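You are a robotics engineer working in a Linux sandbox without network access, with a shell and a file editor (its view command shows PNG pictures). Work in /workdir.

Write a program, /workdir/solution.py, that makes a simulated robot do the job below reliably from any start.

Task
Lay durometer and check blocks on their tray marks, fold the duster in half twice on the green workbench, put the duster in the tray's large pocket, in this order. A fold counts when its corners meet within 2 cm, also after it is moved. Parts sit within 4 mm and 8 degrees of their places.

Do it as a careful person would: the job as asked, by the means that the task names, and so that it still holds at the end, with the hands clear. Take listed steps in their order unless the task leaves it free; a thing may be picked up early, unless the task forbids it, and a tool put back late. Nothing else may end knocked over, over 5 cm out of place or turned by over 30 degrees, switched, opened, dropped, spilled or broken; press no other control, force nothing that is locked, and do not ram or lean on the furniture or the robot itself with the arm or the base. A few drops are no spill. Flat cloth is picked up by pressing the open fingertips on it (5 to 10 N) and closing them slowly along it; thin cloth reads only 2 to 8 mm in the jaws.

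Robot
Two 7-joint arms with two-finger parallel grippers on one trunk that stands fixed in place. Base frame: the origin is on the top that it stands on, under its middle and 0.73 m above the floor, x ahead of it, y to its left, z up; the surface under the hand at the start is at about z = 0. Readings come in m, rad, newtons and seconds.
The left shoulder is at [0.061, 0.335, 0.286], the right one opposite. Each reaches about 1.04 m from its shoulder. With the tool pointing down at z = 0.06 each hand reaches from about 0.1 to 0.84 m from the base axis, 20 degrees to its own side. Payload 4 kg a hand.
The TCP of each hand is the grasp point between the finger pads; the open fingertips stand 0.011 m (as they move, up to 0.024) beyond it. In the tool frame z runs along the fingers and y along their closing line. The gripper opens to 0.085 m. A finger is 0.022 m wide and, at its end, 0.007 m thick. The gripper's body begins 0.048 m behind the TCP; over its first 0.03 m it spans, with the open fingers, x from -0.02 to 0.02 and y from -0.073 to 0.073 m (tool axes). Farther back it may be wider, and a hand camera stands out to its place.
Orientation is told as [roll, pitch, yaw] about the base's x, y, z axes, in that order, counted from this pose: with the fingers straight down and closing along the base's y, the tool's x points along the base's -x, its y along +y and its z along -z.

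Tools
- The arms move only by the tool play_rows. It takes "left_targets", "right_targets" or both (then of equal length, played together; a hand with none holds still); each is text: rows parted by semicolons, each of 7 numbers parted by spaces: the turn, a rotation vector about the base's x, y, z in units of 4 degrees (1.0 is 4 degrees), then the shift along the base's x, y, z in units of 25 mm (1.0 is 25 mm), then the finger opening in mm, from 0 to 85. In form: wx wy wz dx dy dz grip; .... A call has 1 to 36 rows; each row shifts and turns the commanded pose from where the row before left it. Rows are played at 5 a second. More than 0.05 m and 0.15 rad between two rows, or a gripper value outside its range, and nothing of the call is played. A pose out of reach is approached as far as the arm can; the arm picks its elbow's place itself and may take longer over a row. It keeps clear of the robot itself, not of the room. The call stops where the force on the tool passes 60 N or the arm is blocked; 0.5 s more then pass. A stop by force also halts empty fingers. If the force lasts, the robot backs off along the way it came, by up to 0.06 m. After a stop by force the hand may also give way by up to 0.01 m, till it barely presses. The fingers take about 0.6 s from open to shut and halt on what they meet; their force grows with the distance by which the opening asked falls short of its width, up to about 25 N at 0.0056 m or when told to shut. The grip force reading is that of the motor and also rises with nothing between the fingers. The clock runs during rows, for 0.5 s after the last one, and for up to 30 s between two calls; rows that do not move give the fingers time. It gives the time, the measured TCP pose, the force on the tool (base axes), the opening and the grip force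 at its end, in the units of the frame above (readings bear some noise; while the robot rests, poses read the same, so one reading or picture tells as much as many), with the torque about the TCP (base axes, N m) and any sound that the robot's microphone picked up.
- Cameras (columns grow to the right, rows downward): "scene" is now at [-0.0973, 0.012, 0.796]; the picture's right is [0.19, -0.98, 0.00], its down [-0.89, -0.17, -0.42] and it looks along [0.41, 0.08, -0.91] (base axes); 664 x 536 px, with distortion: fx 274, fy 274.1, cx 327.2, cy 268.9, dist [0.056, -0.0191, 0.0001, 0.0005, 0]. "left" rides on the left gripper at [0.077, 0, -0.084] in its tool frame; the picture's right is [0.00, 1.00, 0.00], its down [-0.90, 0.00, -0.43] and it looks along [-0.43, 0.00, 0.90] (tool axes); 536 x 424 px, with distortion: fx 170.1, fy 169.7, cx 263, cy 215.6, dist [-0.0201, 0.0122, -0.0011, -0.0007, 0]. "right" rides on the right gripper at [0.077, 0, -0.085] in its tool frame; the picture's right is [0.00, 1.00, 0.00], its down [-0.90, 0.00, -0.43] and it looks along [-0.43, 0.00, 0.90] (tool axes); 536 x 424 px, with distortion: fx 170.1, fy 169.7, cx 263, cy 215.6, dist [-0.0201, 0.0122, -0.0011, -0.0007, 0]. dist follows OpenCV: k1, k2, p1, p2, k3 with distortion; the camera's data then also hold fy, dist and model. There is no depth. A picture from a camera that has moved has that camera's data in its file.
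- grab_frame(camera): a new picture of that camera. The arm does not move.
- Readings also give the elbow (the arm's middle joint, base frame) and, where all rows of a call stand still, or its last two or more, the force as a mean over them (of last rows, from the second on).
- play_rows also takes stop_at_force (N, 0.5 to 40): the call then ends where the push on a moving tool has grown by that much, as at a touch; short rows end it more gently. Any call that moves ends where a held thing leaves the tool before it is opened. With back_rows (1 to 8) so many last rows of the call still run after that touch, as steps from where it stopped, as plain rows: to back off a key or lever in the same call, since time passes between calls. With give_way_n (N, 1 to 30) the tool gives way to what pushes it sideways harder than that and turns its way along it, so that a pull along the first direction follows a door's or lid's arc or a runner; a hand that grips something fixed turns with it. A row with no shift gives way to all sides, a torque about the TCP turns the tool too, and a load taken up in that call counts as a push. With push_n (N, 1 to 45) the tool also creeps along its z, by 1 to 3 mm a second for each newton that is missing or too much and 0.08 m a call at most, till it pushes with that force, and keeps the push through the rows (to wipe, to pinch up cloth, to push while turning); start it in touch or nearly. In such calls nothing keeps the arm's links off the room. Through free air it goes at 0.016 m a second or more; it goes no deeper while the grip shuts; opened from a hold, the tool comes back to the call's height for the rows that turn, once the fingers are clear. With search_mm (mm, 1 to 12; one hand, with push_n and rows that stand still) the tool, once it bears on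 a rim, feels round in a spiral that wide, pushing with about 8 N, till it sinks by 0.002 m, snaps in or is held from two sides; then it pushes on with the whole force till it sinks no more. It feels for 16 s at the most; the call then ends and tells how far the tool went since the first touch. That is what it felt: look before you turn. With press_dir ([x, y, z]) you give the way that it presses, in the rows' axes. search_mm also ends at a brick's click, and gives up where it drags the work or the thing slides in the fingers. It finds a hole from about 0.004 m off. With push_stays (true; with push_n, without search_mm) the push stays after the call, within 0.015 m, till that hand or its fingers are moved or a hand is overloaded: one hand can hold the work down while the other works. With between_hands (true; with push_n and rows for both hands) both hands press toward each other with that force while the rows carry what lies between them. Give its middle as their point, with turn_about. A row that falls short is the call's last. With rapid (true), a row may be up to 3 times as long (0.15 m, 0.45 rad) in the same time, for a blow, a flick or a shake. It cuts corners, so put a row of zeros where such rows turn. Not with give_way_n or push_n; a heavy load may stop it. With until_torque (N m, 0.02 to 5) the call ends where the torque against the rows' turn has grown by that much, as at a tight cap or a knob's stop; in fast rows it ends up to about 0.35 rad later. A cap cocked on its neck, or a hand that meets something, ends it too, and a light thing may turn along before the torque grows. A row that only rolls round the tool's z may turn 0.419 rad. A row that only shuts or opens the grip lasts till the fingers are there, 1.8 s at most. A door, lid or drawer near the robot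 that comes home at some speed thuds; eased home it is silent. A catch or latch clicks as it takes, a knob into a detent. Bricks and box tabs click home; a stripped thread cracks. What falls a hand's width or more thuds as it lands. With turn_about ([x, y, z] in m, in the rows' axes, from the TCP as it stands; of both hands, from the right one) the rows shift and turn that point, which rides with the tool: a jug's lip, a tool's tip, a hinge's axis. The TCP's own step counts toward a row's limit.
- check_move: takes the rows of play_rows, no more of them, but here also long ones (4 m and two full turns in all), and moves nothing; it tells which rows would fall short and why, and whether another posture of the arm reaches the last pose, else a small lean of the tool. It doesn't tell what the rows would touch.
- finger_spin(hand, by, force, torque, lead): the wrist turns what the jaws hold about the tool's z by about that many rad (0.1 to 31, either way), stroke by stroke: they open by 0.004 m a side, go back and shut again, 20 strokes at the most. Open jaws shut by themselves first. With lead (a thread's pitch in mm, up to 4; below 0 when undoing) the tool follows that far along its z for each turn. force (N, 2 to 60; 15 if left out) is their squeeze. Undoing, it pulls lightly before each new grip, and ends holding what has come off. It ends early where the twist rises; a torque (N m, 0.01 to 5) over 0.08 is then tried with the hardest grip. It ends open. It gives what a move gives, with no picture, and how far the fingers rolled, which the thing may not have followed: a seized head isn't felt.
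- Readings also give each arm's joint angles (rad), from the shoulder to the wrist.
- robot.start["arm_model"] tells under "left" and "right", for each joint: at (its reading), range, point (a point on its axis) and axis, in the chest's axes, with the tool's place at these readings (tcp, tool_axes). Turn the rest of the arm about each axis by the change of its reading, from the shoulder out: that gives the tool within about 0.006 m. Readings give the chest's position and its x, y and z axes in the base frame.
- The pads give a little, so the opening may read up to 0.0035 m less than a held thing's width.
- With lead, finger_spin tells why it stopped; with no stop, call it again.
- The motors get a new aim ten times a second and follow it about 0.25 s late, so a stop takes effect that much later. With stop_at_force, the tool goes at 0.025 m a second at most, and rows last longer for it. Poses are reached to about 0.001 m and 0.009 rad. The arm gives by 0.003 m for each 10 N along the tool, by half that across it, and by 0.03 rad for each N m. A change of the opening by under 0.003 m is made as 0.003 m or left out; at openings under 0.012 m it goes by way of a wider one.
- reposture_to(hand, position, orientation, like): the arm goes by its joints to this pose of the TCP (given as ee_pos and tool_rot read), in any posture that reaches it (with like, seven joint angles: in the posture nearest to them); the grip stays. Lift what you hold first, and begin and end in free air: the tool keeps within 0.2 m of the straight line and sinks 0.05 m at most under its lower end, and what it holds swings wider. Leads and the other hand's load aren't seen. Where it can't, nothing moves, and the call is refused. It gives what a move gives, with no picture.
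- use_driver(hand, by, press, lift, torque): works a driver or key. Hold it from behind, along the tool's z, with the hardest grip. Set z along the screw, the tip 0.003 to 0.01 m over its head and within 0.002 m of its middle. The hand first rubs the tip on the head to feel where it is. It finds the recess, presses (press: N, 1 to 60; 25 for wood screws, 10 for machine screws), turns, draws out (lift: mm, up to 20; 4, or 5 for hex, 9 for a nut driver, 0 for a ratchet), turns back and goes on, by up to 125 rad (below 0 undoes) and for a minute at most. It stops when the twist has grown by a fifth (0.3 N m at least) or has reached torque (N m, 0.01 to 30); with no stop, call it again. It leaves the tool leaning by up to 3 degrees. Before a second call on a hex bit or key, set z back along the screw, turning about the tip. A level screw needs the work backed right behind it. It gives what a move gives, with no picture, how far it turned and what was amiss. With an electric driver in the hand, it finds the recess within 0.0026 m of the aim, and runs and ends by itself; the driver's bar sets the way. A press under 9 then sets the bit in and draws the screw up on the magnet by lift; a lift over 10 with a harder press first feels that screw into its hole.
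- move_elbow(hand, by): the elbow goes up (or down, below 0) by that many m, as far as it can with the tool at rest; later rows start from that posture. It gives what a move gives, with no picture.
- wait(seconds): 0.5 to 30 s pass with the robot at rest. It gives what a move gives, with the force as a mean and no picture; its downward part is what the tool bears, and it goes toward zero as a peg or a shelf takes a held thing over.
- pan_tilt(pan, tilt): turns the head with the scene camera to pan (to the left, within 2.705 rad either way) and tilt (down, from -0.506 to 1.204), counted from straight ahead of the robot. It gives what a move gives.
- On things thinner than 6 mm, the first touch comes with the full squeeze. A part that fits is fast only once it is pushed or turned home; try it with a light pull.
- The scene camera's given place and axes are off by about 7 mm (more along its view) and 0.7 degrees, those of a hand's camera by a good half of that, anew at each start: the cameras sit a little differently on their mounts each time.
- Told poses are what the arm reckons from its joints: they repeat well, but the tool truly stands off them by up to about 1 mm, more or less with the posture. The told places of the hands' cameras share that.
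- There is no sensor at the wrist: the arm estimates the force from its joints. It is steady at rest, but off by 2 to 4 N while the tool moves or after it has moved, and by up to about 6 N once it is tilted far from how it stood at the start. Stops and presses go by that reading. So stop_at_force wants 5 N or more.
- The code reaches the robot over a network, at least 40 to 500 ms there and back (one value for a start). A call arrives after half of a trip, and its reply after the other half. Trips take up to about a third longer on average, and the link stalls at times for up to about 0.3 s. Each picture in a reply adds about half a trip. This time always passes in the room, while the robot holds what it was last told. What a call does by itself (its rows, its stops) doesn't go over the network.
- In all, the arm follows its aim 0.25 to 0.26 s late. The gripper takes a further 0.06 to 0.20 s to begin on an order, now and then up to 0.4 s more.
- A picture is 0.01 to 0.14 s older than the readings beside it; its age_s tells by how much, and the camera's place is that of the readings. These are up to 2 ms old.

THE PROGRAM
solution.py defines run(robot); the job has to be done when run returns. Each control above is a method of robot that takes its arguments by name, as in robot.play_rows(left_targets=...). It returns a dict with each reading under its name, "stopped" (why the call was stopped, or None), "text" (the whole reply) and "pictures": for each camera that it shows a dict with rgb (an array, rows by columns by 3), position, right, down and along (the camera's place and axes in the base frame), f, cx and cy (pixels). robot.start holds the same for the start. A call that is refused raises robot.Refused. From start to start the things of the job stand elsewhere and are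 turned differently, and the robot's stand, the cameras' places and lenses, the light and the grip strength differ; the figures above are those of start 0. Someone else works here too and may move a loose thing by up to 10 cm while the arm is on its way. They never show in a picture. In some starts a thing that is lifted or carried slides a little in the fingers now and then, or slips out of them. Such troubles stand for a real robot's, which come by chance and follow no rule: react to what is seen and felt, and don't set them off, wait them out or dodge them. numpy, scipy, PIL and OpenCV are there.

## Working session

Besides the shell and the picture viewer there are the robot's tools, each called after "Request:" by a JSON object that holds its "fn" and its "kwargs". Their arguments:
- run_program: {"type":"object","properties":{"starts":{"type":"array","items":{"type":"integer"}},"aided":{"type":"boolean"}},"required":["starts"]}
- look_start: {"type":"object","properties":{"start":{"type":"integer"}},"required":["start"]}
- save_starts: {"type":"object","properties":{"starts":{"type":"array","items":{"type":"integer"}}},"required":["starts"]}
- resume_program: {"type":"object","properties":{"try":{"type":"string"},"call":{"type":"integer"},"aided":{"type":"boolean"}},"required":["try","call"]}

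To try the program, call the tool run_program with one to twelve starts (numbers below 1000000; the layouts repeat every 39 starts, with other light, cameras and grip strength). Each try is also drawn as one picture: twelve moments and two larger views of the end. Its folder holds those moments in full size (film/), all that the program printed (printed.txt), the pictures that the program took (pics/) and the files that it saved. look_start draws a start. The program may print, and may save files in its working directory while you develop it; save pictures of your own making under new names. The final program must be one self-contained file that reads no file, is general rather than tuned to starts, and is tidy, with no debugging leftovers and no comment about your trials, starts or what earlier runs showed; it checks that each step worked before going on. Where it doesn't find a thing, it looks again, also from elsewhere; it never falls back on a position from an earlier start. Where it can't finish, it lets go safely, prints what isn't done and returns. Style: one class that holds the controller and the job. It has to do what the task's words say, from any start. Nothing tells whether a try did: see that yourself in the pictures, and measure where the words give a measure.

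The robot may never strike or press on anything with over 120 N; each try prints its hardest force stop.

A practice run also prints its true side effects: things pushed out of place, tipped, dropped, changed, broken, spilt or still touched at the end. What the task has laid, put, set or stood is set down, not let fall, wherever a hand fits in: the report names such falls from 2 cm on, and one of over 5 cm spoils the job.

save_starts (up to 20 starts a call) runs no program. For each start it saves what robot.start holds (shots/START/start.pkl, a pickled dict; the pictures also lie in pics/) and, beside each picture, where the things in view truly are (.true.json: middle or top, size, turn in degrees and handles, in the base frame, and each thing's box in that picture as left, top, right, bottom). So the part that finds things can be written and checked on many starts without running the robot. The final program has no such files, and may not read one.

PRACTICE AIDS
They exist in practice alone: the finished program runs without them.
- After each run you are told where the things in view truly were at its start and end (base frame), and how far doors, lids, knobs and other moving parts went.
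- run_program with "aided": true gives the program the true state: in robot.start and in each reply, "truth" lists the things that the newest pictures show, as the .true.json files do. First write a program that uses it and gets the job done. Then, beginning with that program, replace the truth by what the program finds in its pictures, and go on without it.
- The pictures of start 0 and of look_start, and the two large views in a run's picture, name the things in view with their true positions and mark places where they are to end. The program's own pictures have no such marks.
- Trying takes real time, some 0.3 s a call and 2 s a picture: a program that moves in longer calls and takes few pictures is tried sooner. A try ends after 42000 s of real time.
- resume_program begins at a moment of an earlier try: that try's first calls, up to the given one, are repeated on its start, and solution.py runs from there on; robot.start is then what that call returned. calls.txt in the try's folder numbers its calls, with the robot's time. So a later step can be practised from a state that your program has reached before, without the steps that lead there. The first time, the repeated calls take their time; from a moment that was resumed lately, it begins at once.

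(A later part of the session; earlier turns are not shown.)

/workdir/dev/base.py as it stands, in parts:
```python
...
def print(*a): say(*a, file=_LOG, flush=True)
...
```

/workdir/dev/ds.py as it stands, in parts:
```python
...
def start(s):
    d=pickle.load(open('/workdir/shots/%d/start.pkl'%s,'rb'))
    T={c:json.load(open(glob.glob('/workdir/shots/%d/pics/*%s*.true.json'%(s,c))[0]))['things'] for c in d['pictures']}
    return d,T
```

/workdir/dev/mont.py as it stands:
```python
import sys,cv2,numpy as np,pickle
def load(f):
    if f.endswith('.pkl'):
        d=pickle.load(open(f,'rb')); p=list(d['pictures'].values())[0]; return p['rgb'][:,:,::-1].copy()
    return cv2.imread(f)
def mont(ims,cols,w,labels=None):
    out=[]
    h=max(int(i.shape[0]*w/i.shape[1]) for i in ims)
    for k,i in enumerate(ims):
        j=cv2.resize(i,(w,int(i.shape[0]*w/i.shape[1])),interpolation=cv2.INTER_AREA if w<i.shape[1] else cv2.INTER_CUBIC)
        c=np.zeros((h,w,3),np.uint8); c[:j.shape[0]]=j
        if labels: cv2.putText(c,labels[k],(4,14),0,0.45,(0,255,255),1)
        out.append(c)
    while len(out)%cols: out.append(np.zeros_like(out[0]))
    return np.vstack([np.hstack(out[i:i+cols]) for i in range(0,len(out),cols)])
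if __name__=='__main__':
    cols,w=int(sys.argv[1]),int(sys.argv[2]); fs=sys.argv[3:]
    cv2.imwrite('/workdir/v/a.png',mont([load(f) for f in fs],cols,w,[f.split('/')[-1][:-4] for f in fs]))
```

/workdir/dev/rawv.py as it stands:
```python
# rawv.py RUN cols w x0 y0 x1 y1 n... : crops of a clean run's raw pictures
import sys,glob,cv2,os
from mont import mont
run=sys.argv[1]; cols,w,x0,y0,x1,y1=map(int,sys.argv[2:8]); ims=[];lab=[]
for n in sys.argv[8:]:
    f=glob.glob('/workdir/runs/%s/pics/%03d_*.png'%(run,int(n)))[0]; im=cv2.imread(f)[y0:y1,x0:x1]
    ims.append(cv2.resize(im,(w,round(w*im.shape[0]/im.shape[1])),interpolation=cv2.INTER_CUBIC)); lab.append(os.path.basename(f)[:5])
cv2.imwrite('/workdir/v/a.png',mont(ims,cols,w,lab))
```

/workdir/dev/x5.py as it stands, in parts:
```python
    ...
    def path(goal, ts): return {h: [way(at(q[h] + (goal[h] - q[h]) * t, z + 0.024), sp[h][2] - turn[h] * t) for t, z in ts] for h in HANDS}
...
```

View /workdir/runs/072_start2035/film.png

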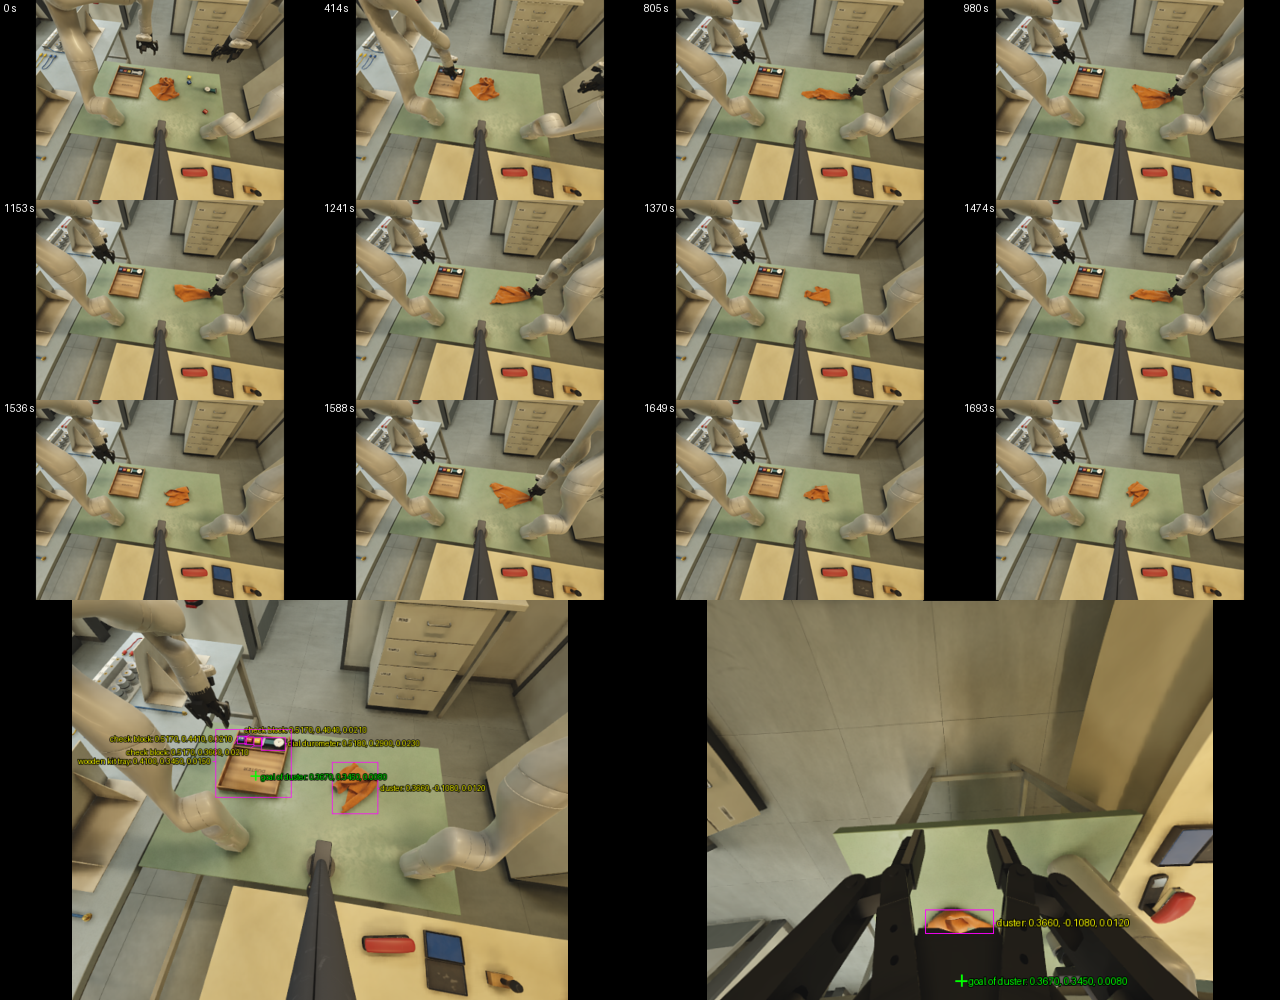

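```bash
cd /workdir/runs/072_start2035/pics; python - <<'E'
import glob,json,numpy as np
for f in sorted(glob.glob('*.json')):
    d=json.load(open(f))
    n=int(f[:3])
    if n>300 and n<640:
        print(f[:-5],np.round(d['position'],3),np.round(d['along'],2),np.round(d['right'],2))
E
cat ../printed.txt | head -20 >/dev/null; python -c "
import json;print(json.load(open('000_left.json')).keys())"
```

```text
301_scene [-0.095  0.009  0.797] [ 0.43  0.06 -0.9 ] [ 0.13 -0.99  0.  ]
303_left [0.447 0.307 0.178] [-0.32  0.29 -0.9 ] [-0.67 -0.74  0.  ]
305_left [0.415 0.294 0.178] [-0.3  0.3 -0.9] [-0.7  -0.71 -0.  ]
307_left [0.415 0.294 0.178] [-0.42  0.12 -0.9 ] [-0.26 -0.97 -0.01]
316_scene [-0.095  0.009  0.797] [ 0.43  0.06 -0.9 ] [ 0.13 -0.99  0.  ]
318_left [0.555 0.458 0.187] [-0.43  0.05 -0.9 ] [-0.11 -0.99 -0.  ]
320_left [0.52  0.444 0.188] [-0.43  0.05 -0.9 ] [-0.12 -0.99 -0.  ]
322_left [0.516 0.442 0.186] [ 0.01  0.43 -0.9 ] [-1.  0. -0.]
327_scene [-0.095  0.009  0.797] [ 0.43  0.06 -0.9 ] [ 0.13 -0.99  0.  ]
329_left [0.556 0.461 0.188] [ 0.04  0.43 -0.9 ] [-1.   0.1  0. ]
331_left [0.521 0.444 0.186] [ 0.05  0.43 -0.9 ] [-0.99  0.12 -0.  ]
333_left [0.518 0.443 0.188] [ 0.17  0.39 -0.9 ] [-0.92  0.38 -0.  ]
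334_scene [-0.095  0.009  0.797] [ 0.43  0.06 -0.9 ] [ 0.13 -0.99  0.  ]
336_left [0.449 0.308 0.179] [ 0.18  0.39 -0.9 ] [-0.92  0.4  -0.  ]
338_left [0.415 0.296 0.178] [ 0.19  0.39 -0.9 ] [-0.89  0.45 -0.  ]
340_left [0.417 0.294 0.178] [ 0.11  0.41 -0.9 ] [-0.97  0.26  0.01]
351_left [0.31  0.149 0.169] [ 0.36  0.24 -0.9 ] [-0.55  0.83 -0.  ]
357_left [0.515 0.442 0.167] [ 0.01  0.43 -0.9 ] [-1.    0.01 -0.  ]
363_left [0.517 0.442 0.181] [-0.    0.43 -0.9 ] [-1. -0. -0.]
365_left [0.516 0.29  0.181] [ 0.    0.43 -0.9 ] [-1.    0.01 -0.  ]
367_left [0.516 0.367 0.181] [ 0.    0.43 -0.9 ] [-1.  0. -0.]
370_left [0.515 0.404 0.181] [ 0.    0.44 -0.9 ] [-1.  0. -0.]
372_left [0.516 0.44  0.181] [ 0.    0.44 -0.9 ] [-1.  0. -0.]
374_left [0.609 0.184 0.196] [-0.4   0.16 -0.9 ] [-0.38 -0.92  0.  ]
376_scene [-0.095  0.009  0.797] [ 0.43  0.06 -0.9 ] [ 0.13 -0.99  0.  ]
377_scene [-0.095  0.009  0.797] [ 0.43  0.06 -0.9 ] [ 0.13 -0.99  0.  ]
379_right [0.431 0.016 0.374] [-0.43 -0.   -0.9 ] [ 0. -1.  0.]
385_scene [-0.095  0.009  0.797] [ 0.43  0.06 -0.9 ] [ 0.13 -0.99  0.  ]
387_left [0.495 0.452 0.306] [-0.43 -0.06 -0.9 ] [ 0.14 -0.99 -0.  ]
393_scene [-0.095  0.009  0.797] [ 0.43  0.06 -0.9 ] [ 0.13 -0.99  0.  ]
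394_scene [-0.095  0.009  0.797] [ 0.43  0.06 -0.9 ] [ 0.13 -0.99  0.  ]
396_right [ 0.388 -0.094  0.373] [-0.43  0.   -0.9 ] [ 0. -1. -0.]
402_scene [-0.095  0.009  0.797] [ 0.43  0.06 -0.9 ] [ 0.13 -0.99  0.  ]
404_left [0.495 0.447 0.304] [-0.42 -0.06 -0.9 ] [ 0.13 -0.99  0.  ]
411_scene [-0.095  0.009  0.797] [ 0.43  0.06 -0.9 ] [ 0.13 -0.99  0.  ]
412_scene [-0.095  0.009  0.797] [ 0.43  0.06 -0.9 ] [ 0.13 -0.99  0.  ]
414_right [ 0.409 -0.07   0.375] [-0.43 -0.   -0.9 ] [-0. -1.  0.]
420_scene [-0.095  0.009  0.797] [ 0.43  0.06 -0.9 ] [ 0.13 -0.99  0.  ]
422_left [0.496 0.45  0.305] [-0.43 -0.06 -0.9 ] [ 0.13 -0.99  0.  ]
429_scene [-0.095  0.009  0.797] [ 0.43  0.06 -0.9 ] [ 0.13 -0.99  0.  ]
430_scene [-0.095  0.009  0.797] [ 0.43  0.06 -0.9 ] [ 0.13 -0.99  0.  ]
432_right [ 0.386 -0.105  0.374] [-0.43  0.   -0.9 ] [-0. -1. -0.]
438_scene [-0.095  0.009  0.797] [ 0.43  0.06 -0.9 ] [ 0.13 -0.99  0.  ]
440_left [0.496 0.439 0.302] [-0.43 -0.05 -0.9 ] [ 0.11 -0.99  0.  ]
446_scene [-0.095  0.009  0.797] [ 0.43  0.06 -0.9 ] [ 0.13 -0.99  0.  ]
447_scene [-0.095  0.009  0.797] [ 0.43  0.06 -0.9 ] [ 0.13 -0.99  0.  ]
449_right [ 0.412 -0.096  0.374] [-0.43 -0.   -0.9 ] [ 0. -1. -0.]
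455_scene [-0.095  0.009  0.797] [ 0.43  0.06 -0.9 ] [ 0.13 -0.99  0.  ]
457_left [0.496 0.449 0.305] [-0.43 -0.05 -0.9 ] [ 0.13 -0.99 -0.  ]
464_scene [-0.095  0.009  0.797] [ 0.43  0.06 -0.9 ] [ 0.13 -0.99  0.  ]
465_scene [-0.095  0.009  0.797] [ 0.43  0.06 -0.9 ] [ 0.13 -0.99  0.  ]
467_right [ 0.405 -0.094  0.376] [-0.42  0.   -0.91] [ 0. -1. -0.]
473_scene [-0.095  0.009  0.797] [ 0.43  0.06 -0.9 ] [ 0.13 -0.99  0.  ]
475_left [0.494 0.447 0.304] [-0.43 -0.05 -0.9 ] [ 0.13 -0.99 -0.  ]
482_scene [-0.095  0.009  0.797] [ 0.43  0.06 -0.9 ] [ 0.13 -0.99  0.  ]
483_scene [-0.095  0.009  0.797] [ 0.43  0.06 -0.9 ] [ 0.13 -0.99  0.  ]
485_right [ 0.38  -0.091  0.374] [-0.43  0.   -0.9 ] [ 0. -1. -0.]
491_scene [-0.095  0.009  0.797] [ 0.43  0.06 -0.9 ] [ 0.13 -0.99  0.  ]
493_left [0.496 0.45  0.305] [-0.43 -0.05 -0.9 ] [ 0.13 -0.99 -0.  ]
495_left [0.495 0.448 0.304] [-0.43 -0.05 -0.9 ] [ 0.13 -0.99 -0.01]
502_scene [-0.095  0.009  0.797] [ 0.43  0.06 -0.9 ] [ 0.13 -0.99  0.  ]
503_scene [-0.095  0.009  0.797] [ 0.43  0.06 -0.9 ] [ 0.13 -0.99  0.  ]
505_right [ 0.426 -0.114  0.373] [-0.43  0.   -0.9 ] [-0. -1. -0.]
511_scene [-0.095  0.009  0.797] [ 0.43  0.06 -0.9 ] [ 0.13 -0.99  0.  ]
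513_left [0.494 0.448 0.304] [-0.43 -0.06 -0.9 ] [ 0.13 -0.99  0.  ]
519_scene [-0.095  0.009  0.797] [ 0.43  0.06 -0.9 ] [ 0.13 -0.99  0.  ]
520_scene [-0.095  0.009  0.797] [ 0.43  0.06 -0.9 ] [ 0.13 -0.99  0.  ]
522_right [ 0.364 -0.091  0.375] [-0.42 -0.   -0.91] [ 0. -1.  0.]
528_scene [-0.095  0.009  0.797] [ 0.43  0.06 -0.9 ] [ 0.13 -0.99  0.  ]
530_left [0.495 0.446 0.304] [-0.42 -0.06 -0.9 ] [ 0.12 -0.99  0.01]
537_scene [-0.095  0.009  0.797] [ 0.43  0.06 -0.9 ] [ 0.13 -0.99  0.  ]
538_scene [-0.095  0.009  0.797] [ 0.43  0.06 -0.9 ] [ 0.13 -0.99  0.  ]
540_right [ 0.394 -0.106  0.374] [-0.43  0.   -0.9 ] [-0. -1. -0.]
546_scene [-0.095  0.009  0.797] [ 0.43  0.06 -0.9 ] [ 0.13 -0.99  0.  ]
548_left [0.496 0.447 0.303] [-0.43 -0.05 -0.9 ] [ 0.12 -0.99 -0.  ]
554_scene [-0.095  0.009  0.797] [ 0.43  0.06 -0.9 ] [ 0.13 -0.99  0.  ]
555_scene [-0.095  0.009  0.797] [ 0.43  0.06 -0.9 ] [ 0.13 -0.99  0.  ]
557_right [ 0.38  -0.106  0.374] [-0.43 -0.   -0.9 ] [ 0. -1.  0.]
563_scene [-0.095  0.009  0.797] [ 0.43  0.06 -0.9 ] [ 0.13 -0.99  0.  ]
565_left [0.494 0.446 0.304] [-0.42 -0.05 -0.91] [ 0.12 -0.99 -0.  ]
567_left [0.493 0.445 0.304] [-0.42 -0.05 -0.91] [ 0.12 -0.99 -0.  ]
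575_scene [-0.095  0.009  0.797] [ 0.43  0.06 -0.9 ] [ 0.13 -0.99  0.  ]
576_scene [-0.095  0.009  0.797] [ 0.43  0.06 -0.9 ] [ 0.13 -0.99  0.  ]
578_right [ 0.408 -0.103  0.375] [-0.43  0.01 -0.9 ] [-0.   -1.   -0.01]
584_scene [-0.095  0.009  0.797] [ 0.43  0.06 -0.9 ] [ 0.13 -0.99  0.  ]
586_left [0.496 0.438 0.301] [-0.43 -0.04 -0.9 ] [ 0.1  -0.99 -0.  ]
592_scene [-0.095  0.009  0.797] [ 0.43  0.06 -0.9 ] [ 0.13 -0.99  0.  ]
593_scene [-0.095  0.009  0.797] [ 0.43  0.06 -0.9 ] [ 0.13 -0.99  0.  ]
595_right [ 0.42  -0.108  0.374] [-0.43  0.   -0.9 ] [-0. -1. -0.]
601_scene [-0.095  0.009  0.797] [ 0.43  0.06 -0.9 ] [ 0.13 -0.99  0.  ]
603_left [0.495 0.439 0.303] [-0.42 -0.05 -0.91] [ 0.11 -0.99  0.  ]
605_left [0.494 0.429 0.3  ] [-0.43 -0.04 -0.9 ] [ 0.09 -1.    0.  ]
613_scene [-0.095  0.009  0.797] [ 0.43  0.06 -0.9 ] [ 0.13 -0.99  0.  ]
614_scene [-0.095  0.009  0.797] [ 0.43  0.06 -0.9 ] [ 0.13 -0.99  0.  ]
616_right [ 0.426 -0.094  0.374] [-0.43  0.   -0.9 ] [ 0. -1. -0.]
622_scene [-0.095  0.009  0.797] [ 0.43  0.06 -0.9 ] [ 0.13 -0.99  0.  ]
624_left [0.494 0.44  0.303] [-0.43 -0.05 -0.9 ] [ 0.11 -0.99  0.  ]
630_scene [-0.095  0.009  0.797] [ 0.43  0.06 -0.9 ] [ 0.13 -0.99  0.  ]
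631_scene [-0.095  0.009  0.797] [ 0.43  0.06 -0.9 ] [ 0.13 -0.99  0.  ]
633_right [ 0.408 -0.116  0.374] [-0.43  0.   -0.9 ] [-0.01 -1.   -0.  ]
639_scene [-0.095  0.009  0.797] [ 0.43  0.06 -0.9 ] [ 0.13 -0.99  0.  ]
dict_keys(['position', 'right', 'down', 'along', 'f', 'cx', 'cy', 'fy', 'dist', 'model', 'age_s'])
```

```bash
cd /workdir/dev; python rawv.py 072_start2035 4 400 0 0 400 400 0 301 316 327 334 376 385 393 402 411 537 639; sed -n 335,400p ../runs/072_start2035/calls.txt | tr '\n' ';'; python - <<'E'
import pickle,glob
d=pickle.load(open(sorted(glob.glob('/workdir/shots/*/start.pkl'))[0],'rb'))
for j in d['arm_model']['left']['joints'] if 'joints' in d['arm_model']['left'] else d['arm_model']['left'].items(): print(j)
E
```

```text
335 561.1 s play_rows;336 561.5 s grab_frame;337 564.6 s play_rows;338 564.9 s grab_frame;339 565.5 s grab_frame;340 570.1 s play_rows;341 570.5 s grab_frame;342 573.2 s play_rows;343 575.3 s play_rows;344 579.5 s play_rows;345 584.2 s play_rows;346 589.1 s play_rows;347 589.5 s grab_frame;348 590.9 s play_rows;349 591.3 s grab_frame;350 593.8 s play_rows;351 595.3 s play_rows;352 599.6 s play_rows;353 602.1 s play_rows;354 606.4 s play_rows;355 606.8 s grab_frame;356 607.4 s grab_frame;357 611.9 s play_rows;358 612.2 s grab_frame;359 616.0 s play_rows;360 618.3 s play_rows;361 622.8 s play_rows;362 627.8 s play_rows;363 632.6 s play_rows;364 633.0 s grab_frame;365 634.4 s play_rows;366 634.8 s grab_frame;367 636.2 s play_rows;368 638.0 s play_rows;369 639.5 s play_rows;370 643.6 s play_rows;371 646.0 s play_rows;372 650.3 s play_rows;373 650.6 s grab_frame;374 651.2 s grab_frame;375 655.8 s play_rows;376 656.1 s grab_frame;377 659.4 s play_rows;378 661.7 s play_rows;379 666.0 s play_rows;380 670.6 s play_rows;381 675.7 s play_rows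;382 676.1 s grab_frame;383 677.4 s play_rows;384 677.8 s grab_frame;385 679.1 s play_rows;386 681.2 s play_rows;387 682.7 s play_rows;388 686.8 s play_rows;389 689.1 s play_rows;390 693.5 s play_rows;391 693.9 s grab_frame;392 694.5 s grab_frame;393 698.6 s play_rows;394 699.2 s grab_frame;395 701.8 s play_rows;396 703.9 s play_rows;397 707.5 s play_rows;398 712.8 s play_rows;399 717.8 s play_rows;400 718.2 s grab_frame;('at', [0.20508, 0.43895, -0.50073, 1.51669, 0.21712, 1.24285, 2.40489])
('range', [[-3.05433, 3.05433], [-2.19911, 2.19911], [-3.05433, 3.05433], [0.03491, 2.53073], [-3.05433, 3.05433], [-2.04204, 2.04204], [-3.05433, 3.05433]])
('point', [[0.06, 0.33, -0.1283], [0.0611, 0.3353, 0.0], [0.1499, 0.3233, 0.1905], [0.2336, 0.3002, 0.3822], [0.3759, 0.1628, 0.3162], [0.4501, 0.0954, 0.2819], [0.4498, 0.0954, 0.1145]])
('axis', [[0.0, 0.0, -1.0], [0.2036, 0.9791, 0.0], [0.416, -0.0865, 0.9052], [0.6041, 0.7704, -0.204], [0.7012, -0.6355, -0.3232], [0.6714, 0.7411, -0.0002], [-0.001, 0.0007, -1.0]])
('slides', [False, False, False, False, False, False, False])
('tcp', [0.4496, 0.0955, -0.0276])
('tool_axes', [[-1.0, -0.0005, 0.001], [-0.0005, 1.0, 0.0007], [-0.001, 0.0007, -1.0]])
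```

View /workdir/v/a.png

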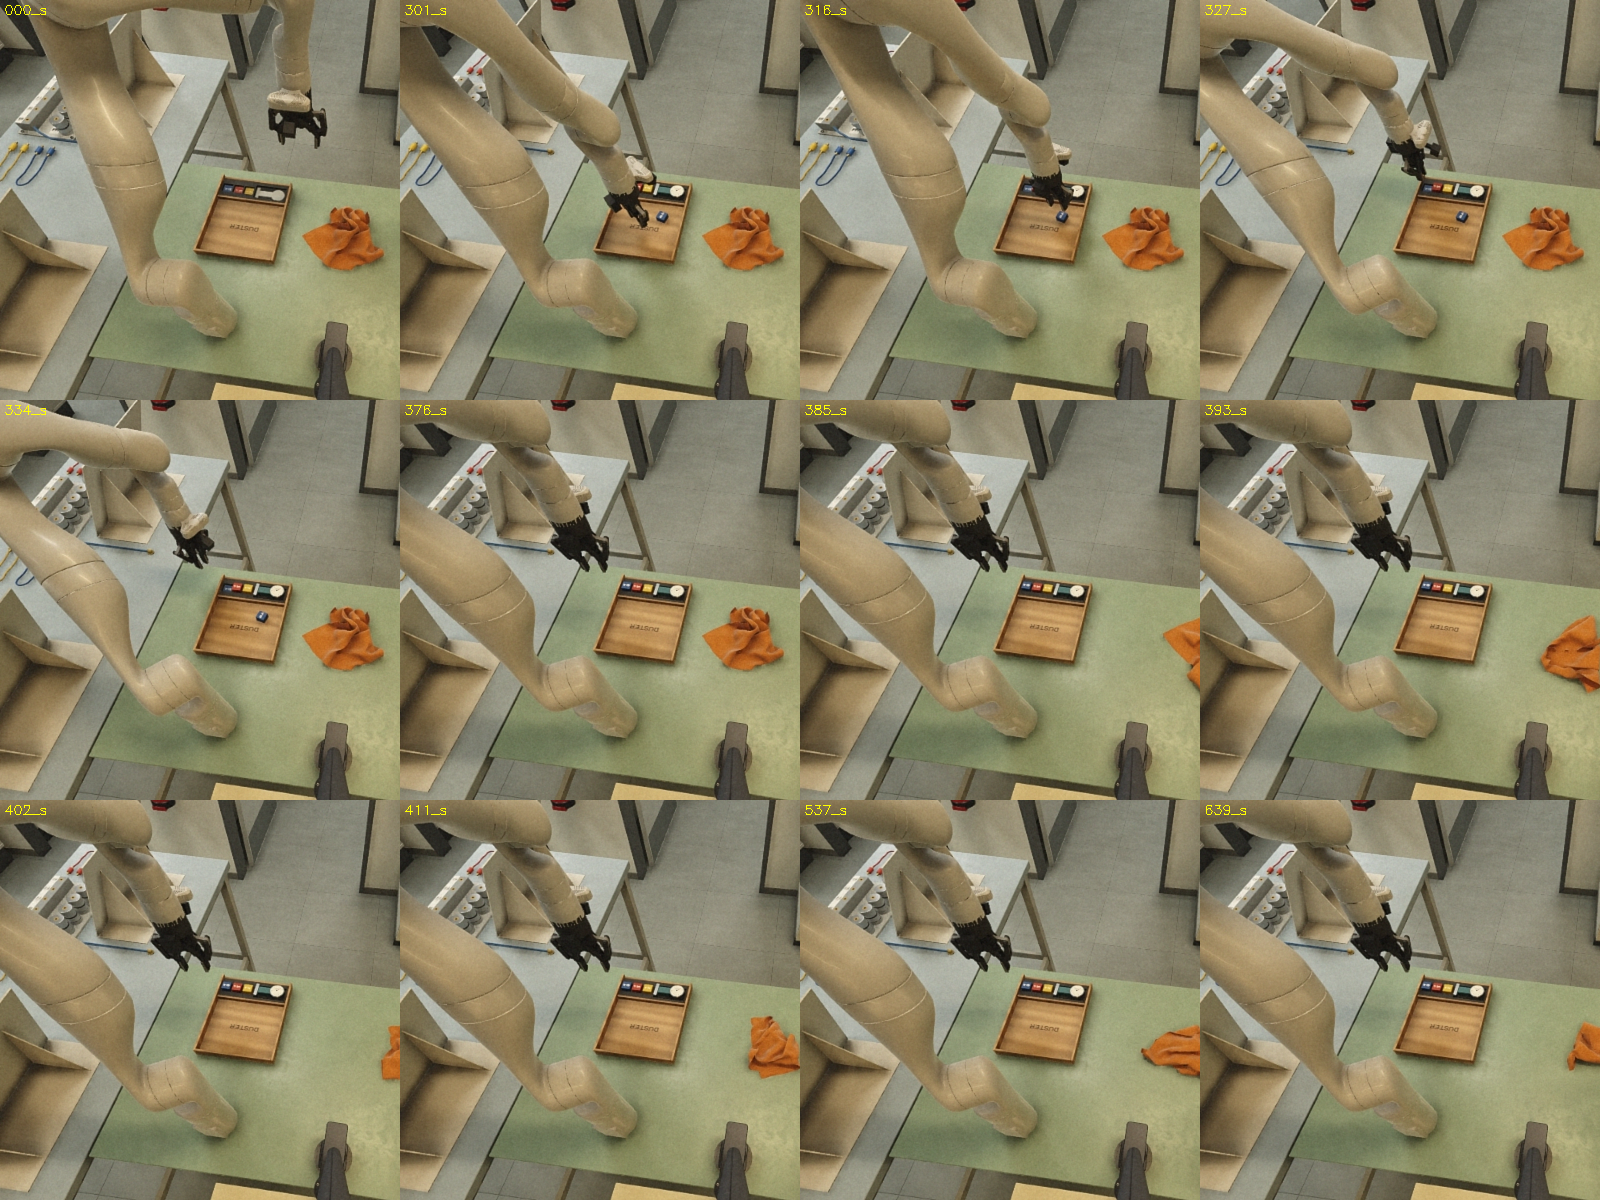

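```bash
cd /workdir/dev; cat > seq.py <<'E'
# seq.py RUN first_call last_call: calls with durations and the camera poses of the pictures
import sys,glob,json,os,numpy as np
run,a,b=sys.argv[1],int(sys.argv[2]),int(sys.argv[3])
pics=[f for f in sorted(glob.glob('/workdir/runs/%s/pics/*.json'%run)) if not os.path.basename(f).startswith('000')]
k=0;t0=0
for l in open('/workdir/runs/%s/calls.txt'%run):
    w=l.split()
    if not w[0].isdigit(): continue
    n,t,name=int(w[0]),float(w[1]),w[3]; s=''
    if name=='grab_frame':
        d=json.load(open(pics[k])); s=os.path.basename(pics[k])[:-5]; k+=1
        if 'scene' not in s: s+=' %s along %s right %s'%(np.round(d['position'],3),np.round(d['along'],2),np.round(d['right'],2))
    if a<=n<=b: print(n,'%.1f +%.1f'%(t,t-t0),name,s)
    t0=t
E
mv seq.py sq.py; python sq.py 072_start2035 195 365
```

```text
195 340.2 +0.3 grab_frame 228_scene
196 342.4 +2.2 play_rows 
197 342.8 +0.4 grab_frame 230_left [0.57  0.471 0.17 ] along [ 0.04  0.43 -0.9 ] right [-1.    0.09 -0.01]
198 344.8 +2.0 play_rows 
199 345.2 +0.4 grab_frame 232_left [0.512 0.442 0.187] along [ 0.05  0.43 -0.9 ] right [-0.99  0.13  0.  ]
200 347.1 +1.9 play_rows 
201 347.5 +0.4 grab_frame 234_left [0.516 0.445 0.187] along [ 0.    0.43 -0.9 ] right [-1.   -0.   -0.01]
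202 349.9 +2.4 play_rows 
203 351.7 +1.8 play_rows 
204 353.2 +1.5 play_rows 
205 354.5 +1.3 play_rows 
206 360.0 +5.5 play_rows 
207 366.4 +6.4 play_rows 
208 368.4 +2.0 play_rows 
209 370.1 +1.7 play_rows 
210 373.2 +3.1 play_rows 
211 373.6 +0.4 grab_frame 245_left [0.31  0.15  0.172] along [-0.4  -0.13 -0.91] right [ 0.31 -0.95  0.  ]
212 381.9 +8.3 play_rows 
213 383.4 +1.5 play_rows 
214 383.8 +0.4 grab_frame 249_scene
215 385.7 +1.9 play_rows 
216 386.1 +0.4 grab_frame 251_left [0.331 0.168 0.171] along [-0.26  0.34 -0.9 ] right [-0.79 -0.61  0.  ]
217 388.3 +2.2 play_rows 
218 388.7 +0.4 grab_frame 253_left [0.308 0.149 0.17 ] along [-0.11  0.42 -0.9 ] right [-0.96 -0.26 -0.  ]
219 390.9 +2.2 play_rows 
220 391.3 +0.4 grab_frame 255_left [0.326 0.138 0.17 ] along [-0.31  0.29 -0.9 ] right [-0.68 -0.73  0.  ]
221 392.7 +1.4 play_rows 
222 393.0 +0.3 grab_frame 257_scene
223 394.5 +1.5 play_rows 
224 394.9 +0.4 grab_frame 259_left [0.327 0.14  0.17 ] along [-0.31  0.29 -0.9 ] right [-0.68 -0.73  0.  ]
225 399.3 +4.4 play_rows 
226 399.7 +0.4 grab_frame 261_left [0.307 0.15  0.17 ] along [ 0.41  0.13 -0.9 ] right [-0.32  0.95 -0.01]
227 402.2 +2.5 play_rows 
228 404.8 +2.6 play_rows 
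229 406.3 +1.5 play_rows 
230 407.6 +1.3 play_rows 
231 412.7 +5.1 play_rows 
232 414.3 +1.6 play_rows 
233 417.2 +2.9 play_rows 
234 419.0 +1.8 play_rows 
235 419.4 +0.4 grab_frame 271_scene
236 422.7 +3.3 play_rows 
237 423.0 +0.3 grab_frame 273_left [0.557 0.46  0.188] along [-0.39  0.17 -0.9 ] right [-0.4  -0.92  0.  ]
238 424.8 +1.8 play_rows 
239 425.1 +0.3 grab_frame 275_left [0.521 0.443 0.188] along [-0.39  0.18 -0.9 ] right [-0.42 -0.91  0.  ]
240 427.4 +2.3 play_rows 
241 427.7 +0.3 grab_frame 277_left [0.546 0.454 0.193] along [-0.43 -0.05 -0.9 ] right [ 0.12 -0.99 -0.  ]
242 429.6 +1.9 play_rows 
243 430.0 +0.4 grab_frame 279_scene
244 431.4 +1.4 play_rows 
245 431.8 +0.4 grab_frame 281_left [0.545 0.454 0.193] along [-0.43 -0.05 -0.9 ] right [ 0.12 -0.99 -0.  ]
246 433.1 +1.3 play_rows 
247 433.5 +0.4 grab_frame 283_left [0.544 0.452 0.193] along [-0.43 -0.04 -0.9 ] right [ 0.11 -0.99 -0.01]
248 436.8 +3.3 play_rows 
249 437.1 +0.3 grab_frame 285_left [0.416 0.295 0.179] along [-0.22  0.37 -0.9 ] right [-0.86 -0.52 -0.  ]
250 437.8 +0.7 grab_frame 286_scene
251 439.7 +1.9 play_rows 
252 440.1 +0.4 grab_frame 288_left [0.448 0.307 0.178] along [-0.21  0.37 -0.9 ] right [-0.87 -0.49  0.  ]
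253 441.9 +1.8 play_rows 
254 442.3 +0.4 grab_frame 290_left [0.416 0.293 0.178] along [-0.2   0.38 -0.9 ] right [-0.89 -0.46  0.  ]
255 444.9 +2.6 play_rows 
256 445.3 +0.4 grab_frame 292_left [0.46  0.293 0.195] along [-0.42  0.09 -0.9 ] right [-0.22 -0.98  0.  ]
257 446.7 +1.4 play_rows 
258 447.1 +0.4 grab_frame 294_scene
259 448.6 +1.5 play_rows 
260 449.0 +0.4 grab_frame 296_left [0.46  0.296 0.194] along [-0.42  0.1  -0.9 ] right [-0.22 -0.97 -0.01]
261 450.3 +1.3 play_rows 
262 450.8 +0.5 grab_frame 298_left [0.457 0.297 0.192] along [-0.42  0.1  -0.9 ] right [-0.22 -0.97 -0.01]
263 453.0 +2.2 play_rows 
264 453.4 +0.4 grab_frame 300_left [0.415 0.295 0.179] along [-0.34  0.26 -0.91] right [-0.6 -0.8 -0. ]
265 454.1 +0.7 grab_frame 301_scene
266 455.9 +1.8 play_rows 
267 456.3 +0.4 grab_frame 303_left [0.447 0.307 0.178] along [-0.32  0.29 -0.9 ] right [-0.67 -0.74  0.  ]
268 458.1 +1.8 play_rows 
269 458.6 +0.5 grab_frame 305_left [0.415 0.294 0.178] along [-0.3  0.3 -0.9] right [-0.7  -0.71 -0.  ]
270 460.9 +2.3 play_rows 
271 461.2 +0.3 grab_frame 307_left [0.415 0.294 0.178] along [-0.42  0.12 -0.9 ] right [-0.26 -0.97 -0.01]
272 462.9 +1.7 play_rows 
273 464.8 +1.9 play_rows 
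274 466.8 +2.0 play_rows 
275 468.1 +1.3 play_rows 
276 469.4 +1.3 play_rows 
277 470.9 +1.5 play_rows 
278 473.9 +3.0 play_rows 
279 475.8 +1.9 play_rows 
280 476.2 +0.4 grab_frame 316_scene
281 478.4 +2.2 play_rows 
282 478.8 +0.4 grab_frame 318_left [0.555 0.458 0.187] along [-0.43  0.05 -0.9 ] right [-0.11 -0.99 -0.  ]
283 480.6 +1.8 play_rows 
284 481.0 +0.4 grab_frame 320_left [0.52  0.444 0.188] along [-0.43  0.05 -0.9 ] right [-0.12 -0.99 -0.  ]
285 485.0 +4.0 play_rows 
286 485.3 +0.3 grab_frame 322_left [0.516 0.442 0.186] along [ 0.01  0.43 -0.9 ] right [-1.  0. -0.]
287 487.1 +1.8 play_rows 
288 489.0 +1.9 play_rows 
289 490.7 +1.7 play_rows 
290 492.5 +1.8 play_rows 
291 493.0 +0.5 grab_frame 327_scene
292 495.0 +2.0 play_rows 
293 495.4 +0.4 grab_frame 329_left [0.556 0.461 0.188] along [ 0.04  0.43 -0.9 ] right [-1.   0.1  0. ]
294 497.2 +1.8 play_rows 
295 497.6 +0.4 grab_frame 331_left [0.521 0.444 0.186] along [ 0.05  0.43 -0.9 ] right [-0.99  0.12 -0.  ]
296 499.4 +1.8 play_rows 
297 499.8 +0.4 grab_frame 333_left [0.518 0.443 0.188] along [ 0.17  0.39 -0.9 ] right [-0.92  0.38 -0.  ]
298 500.4 +0.6 grab_frame 334_scene
299 503.0 +2.6 play_rows 
300 503.4 +0.4 grab_frame 336_left [0.449 0.308 0.179] along [ 0.18  0.39 -0.9 ] right [-0.92  0.4  -0.  ]
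301 505.2 +1.8 play_rows 
302 505.6 +0.4 grab_frame 338_left [0.415 0.296 0.178] along [ 0.19  0.39 -0.9 ] right [-0.89  0.45 -0.  ]
303 507.5 +1.9 play_rows 
304 507.8 +0.3 grab_frame 340_left [0.417 0.294 0.178] along [ 0.11  0.41 -0.9 ] right [-0.97  0.26  0.01]
305 509.7 +1.9 play_rows 
306 511.8 +2.1 play_rows 
307 513.6 +1.8 play_rows 
308 514.9 +1.3 play_rows 
309 518.0 +3.1 play_rows 
310 519.3 +1.3 play_rows 
311 521.5 +2.2 play_rows 
312 523.7 +2.2 play_rows 
313 527.2 +3.5 play_rows 
314 527.6 +0.4 grab_frame 351_left [0.31  0.149 0.169] along [ 0.36  0.24 -0.9 ] right [-0.55  0.83 -0.  ]
315 529.3 +1.7 play_rows 
316 531.1 +1.8 play_rows 
317 533.1 +2.0 play_rows 
318 534.4 +1.3 play_rows 
319 538.9 +4.5 play_rows 
320 539.3 +0.4 grab_frame 357_left [0.515 0.442 0.167] along [ 0.01  0.43 -0.9 ] right [-1.    0.01 -0.  ]
321 540.8 +1.5 play_rows 
322 542.2 +1.4 play_rows 
323 544.3 +2.1 play_rows 
324 546.4 +2.1 play_rows 
325 547.9 +1.5 play_rows 
326 548.3 +0.4 grab_frame 363_left [0.517 0.442 0.181] along [-0.    0.43 -0.9 ] right [-1. -0. -0.]
327 550.9 +2.6 play_rows 
328 551.2 +0.3 grab_frame 365_left [0.516 0.29  0.181] along [ 0.    0.43 -0.9 ] right [-1.    0.01 -0.  ]
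329 553.1 +1.9 play_rows 
330 553.5 +0.4 grab_frame 367_left [0.516 0.367 0.181] along [ 0.    0.43 -0.9 ] right [-1.  0. -0.]
331 555.3 +1.8 play_rows 
332 555.7 +0.4 grab_frame 370_left [0.515 0.404 0.181] along [ 0.    0.44 -0.9 ] right [-1.  0. -0.]
333 557.5 +1.8 play_rows 
334 557.9 +0.4 grab_frame 372_left [0.516 0.44  0.181] along [ 0.    0.44 -0.9 ] right [-1.  0. -0.]
335 561.1 +3.2 play_rows 
336 561.5 +0.4 grab_frame 374_left [0.609 0.184 0.196] along [-0.4   0.16 -0.9 ] right [-0.38 -0.92  0.  ]
337 564.6 +3.1 play_rows 
338 564.9 +0.3 grab_frame 376_scene
339 565.5 +0.6 grab_frame 377_scene
340 570.1 +4.6 play_rows 
341 570.5 +0.4 grab_frame 379_right [0.431 0.016 0.374] along [-0.43 -0.   -0.9 ] right [ 0. -1.  0.]
342 573.2 +2.7 play_rows 
343 575.3 +2.1 play_rows 
344 579.5 +4.2 play_rows 
345 584.2 +4.7 play_rows 
346 589.1 +4.9 play_rows 
347 589.5 +0.4 grab_frame 385_scene
348 590.9 +1.4 play_rows 
349 591.3 +0.4 grab_frame 387_left [0.495 0.452 0.306] along [-0.43 -0.06 -0.9 ] right [ 0.14 -0.99 -0.  ]
350 593.8 +2.5 play_rows 
351 595.3 +1.5 play_rows 
352 599.6 +4.3 play_rows 
353 602.1 +2.5 play_rows 
354 606.4 +4.3 play_rows 
355 606.8 +0.4 grab_frame 393_scene
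356 607.4 +0.6 grab_frame 394_scene
357 611.9 +4.5 play_rows 
358 612.2 +0.3 grab_frame 396_right [ 0.388 -0.094  0.373] along [-0.43  0.   -0.9 ] right [ 0. -1. -0.]
359 616.0 +3.8 play_rows 
360 618.3 +2.3 play_rows 
361 622.8 +4.5 play_rows 
362 627.8 +5.0 play_rows 
363 632.6 +4.8 play_rows 
364 633.0 +0.4 grab_frame 402_scene
365 634.4 +1.4 play_rows 
```

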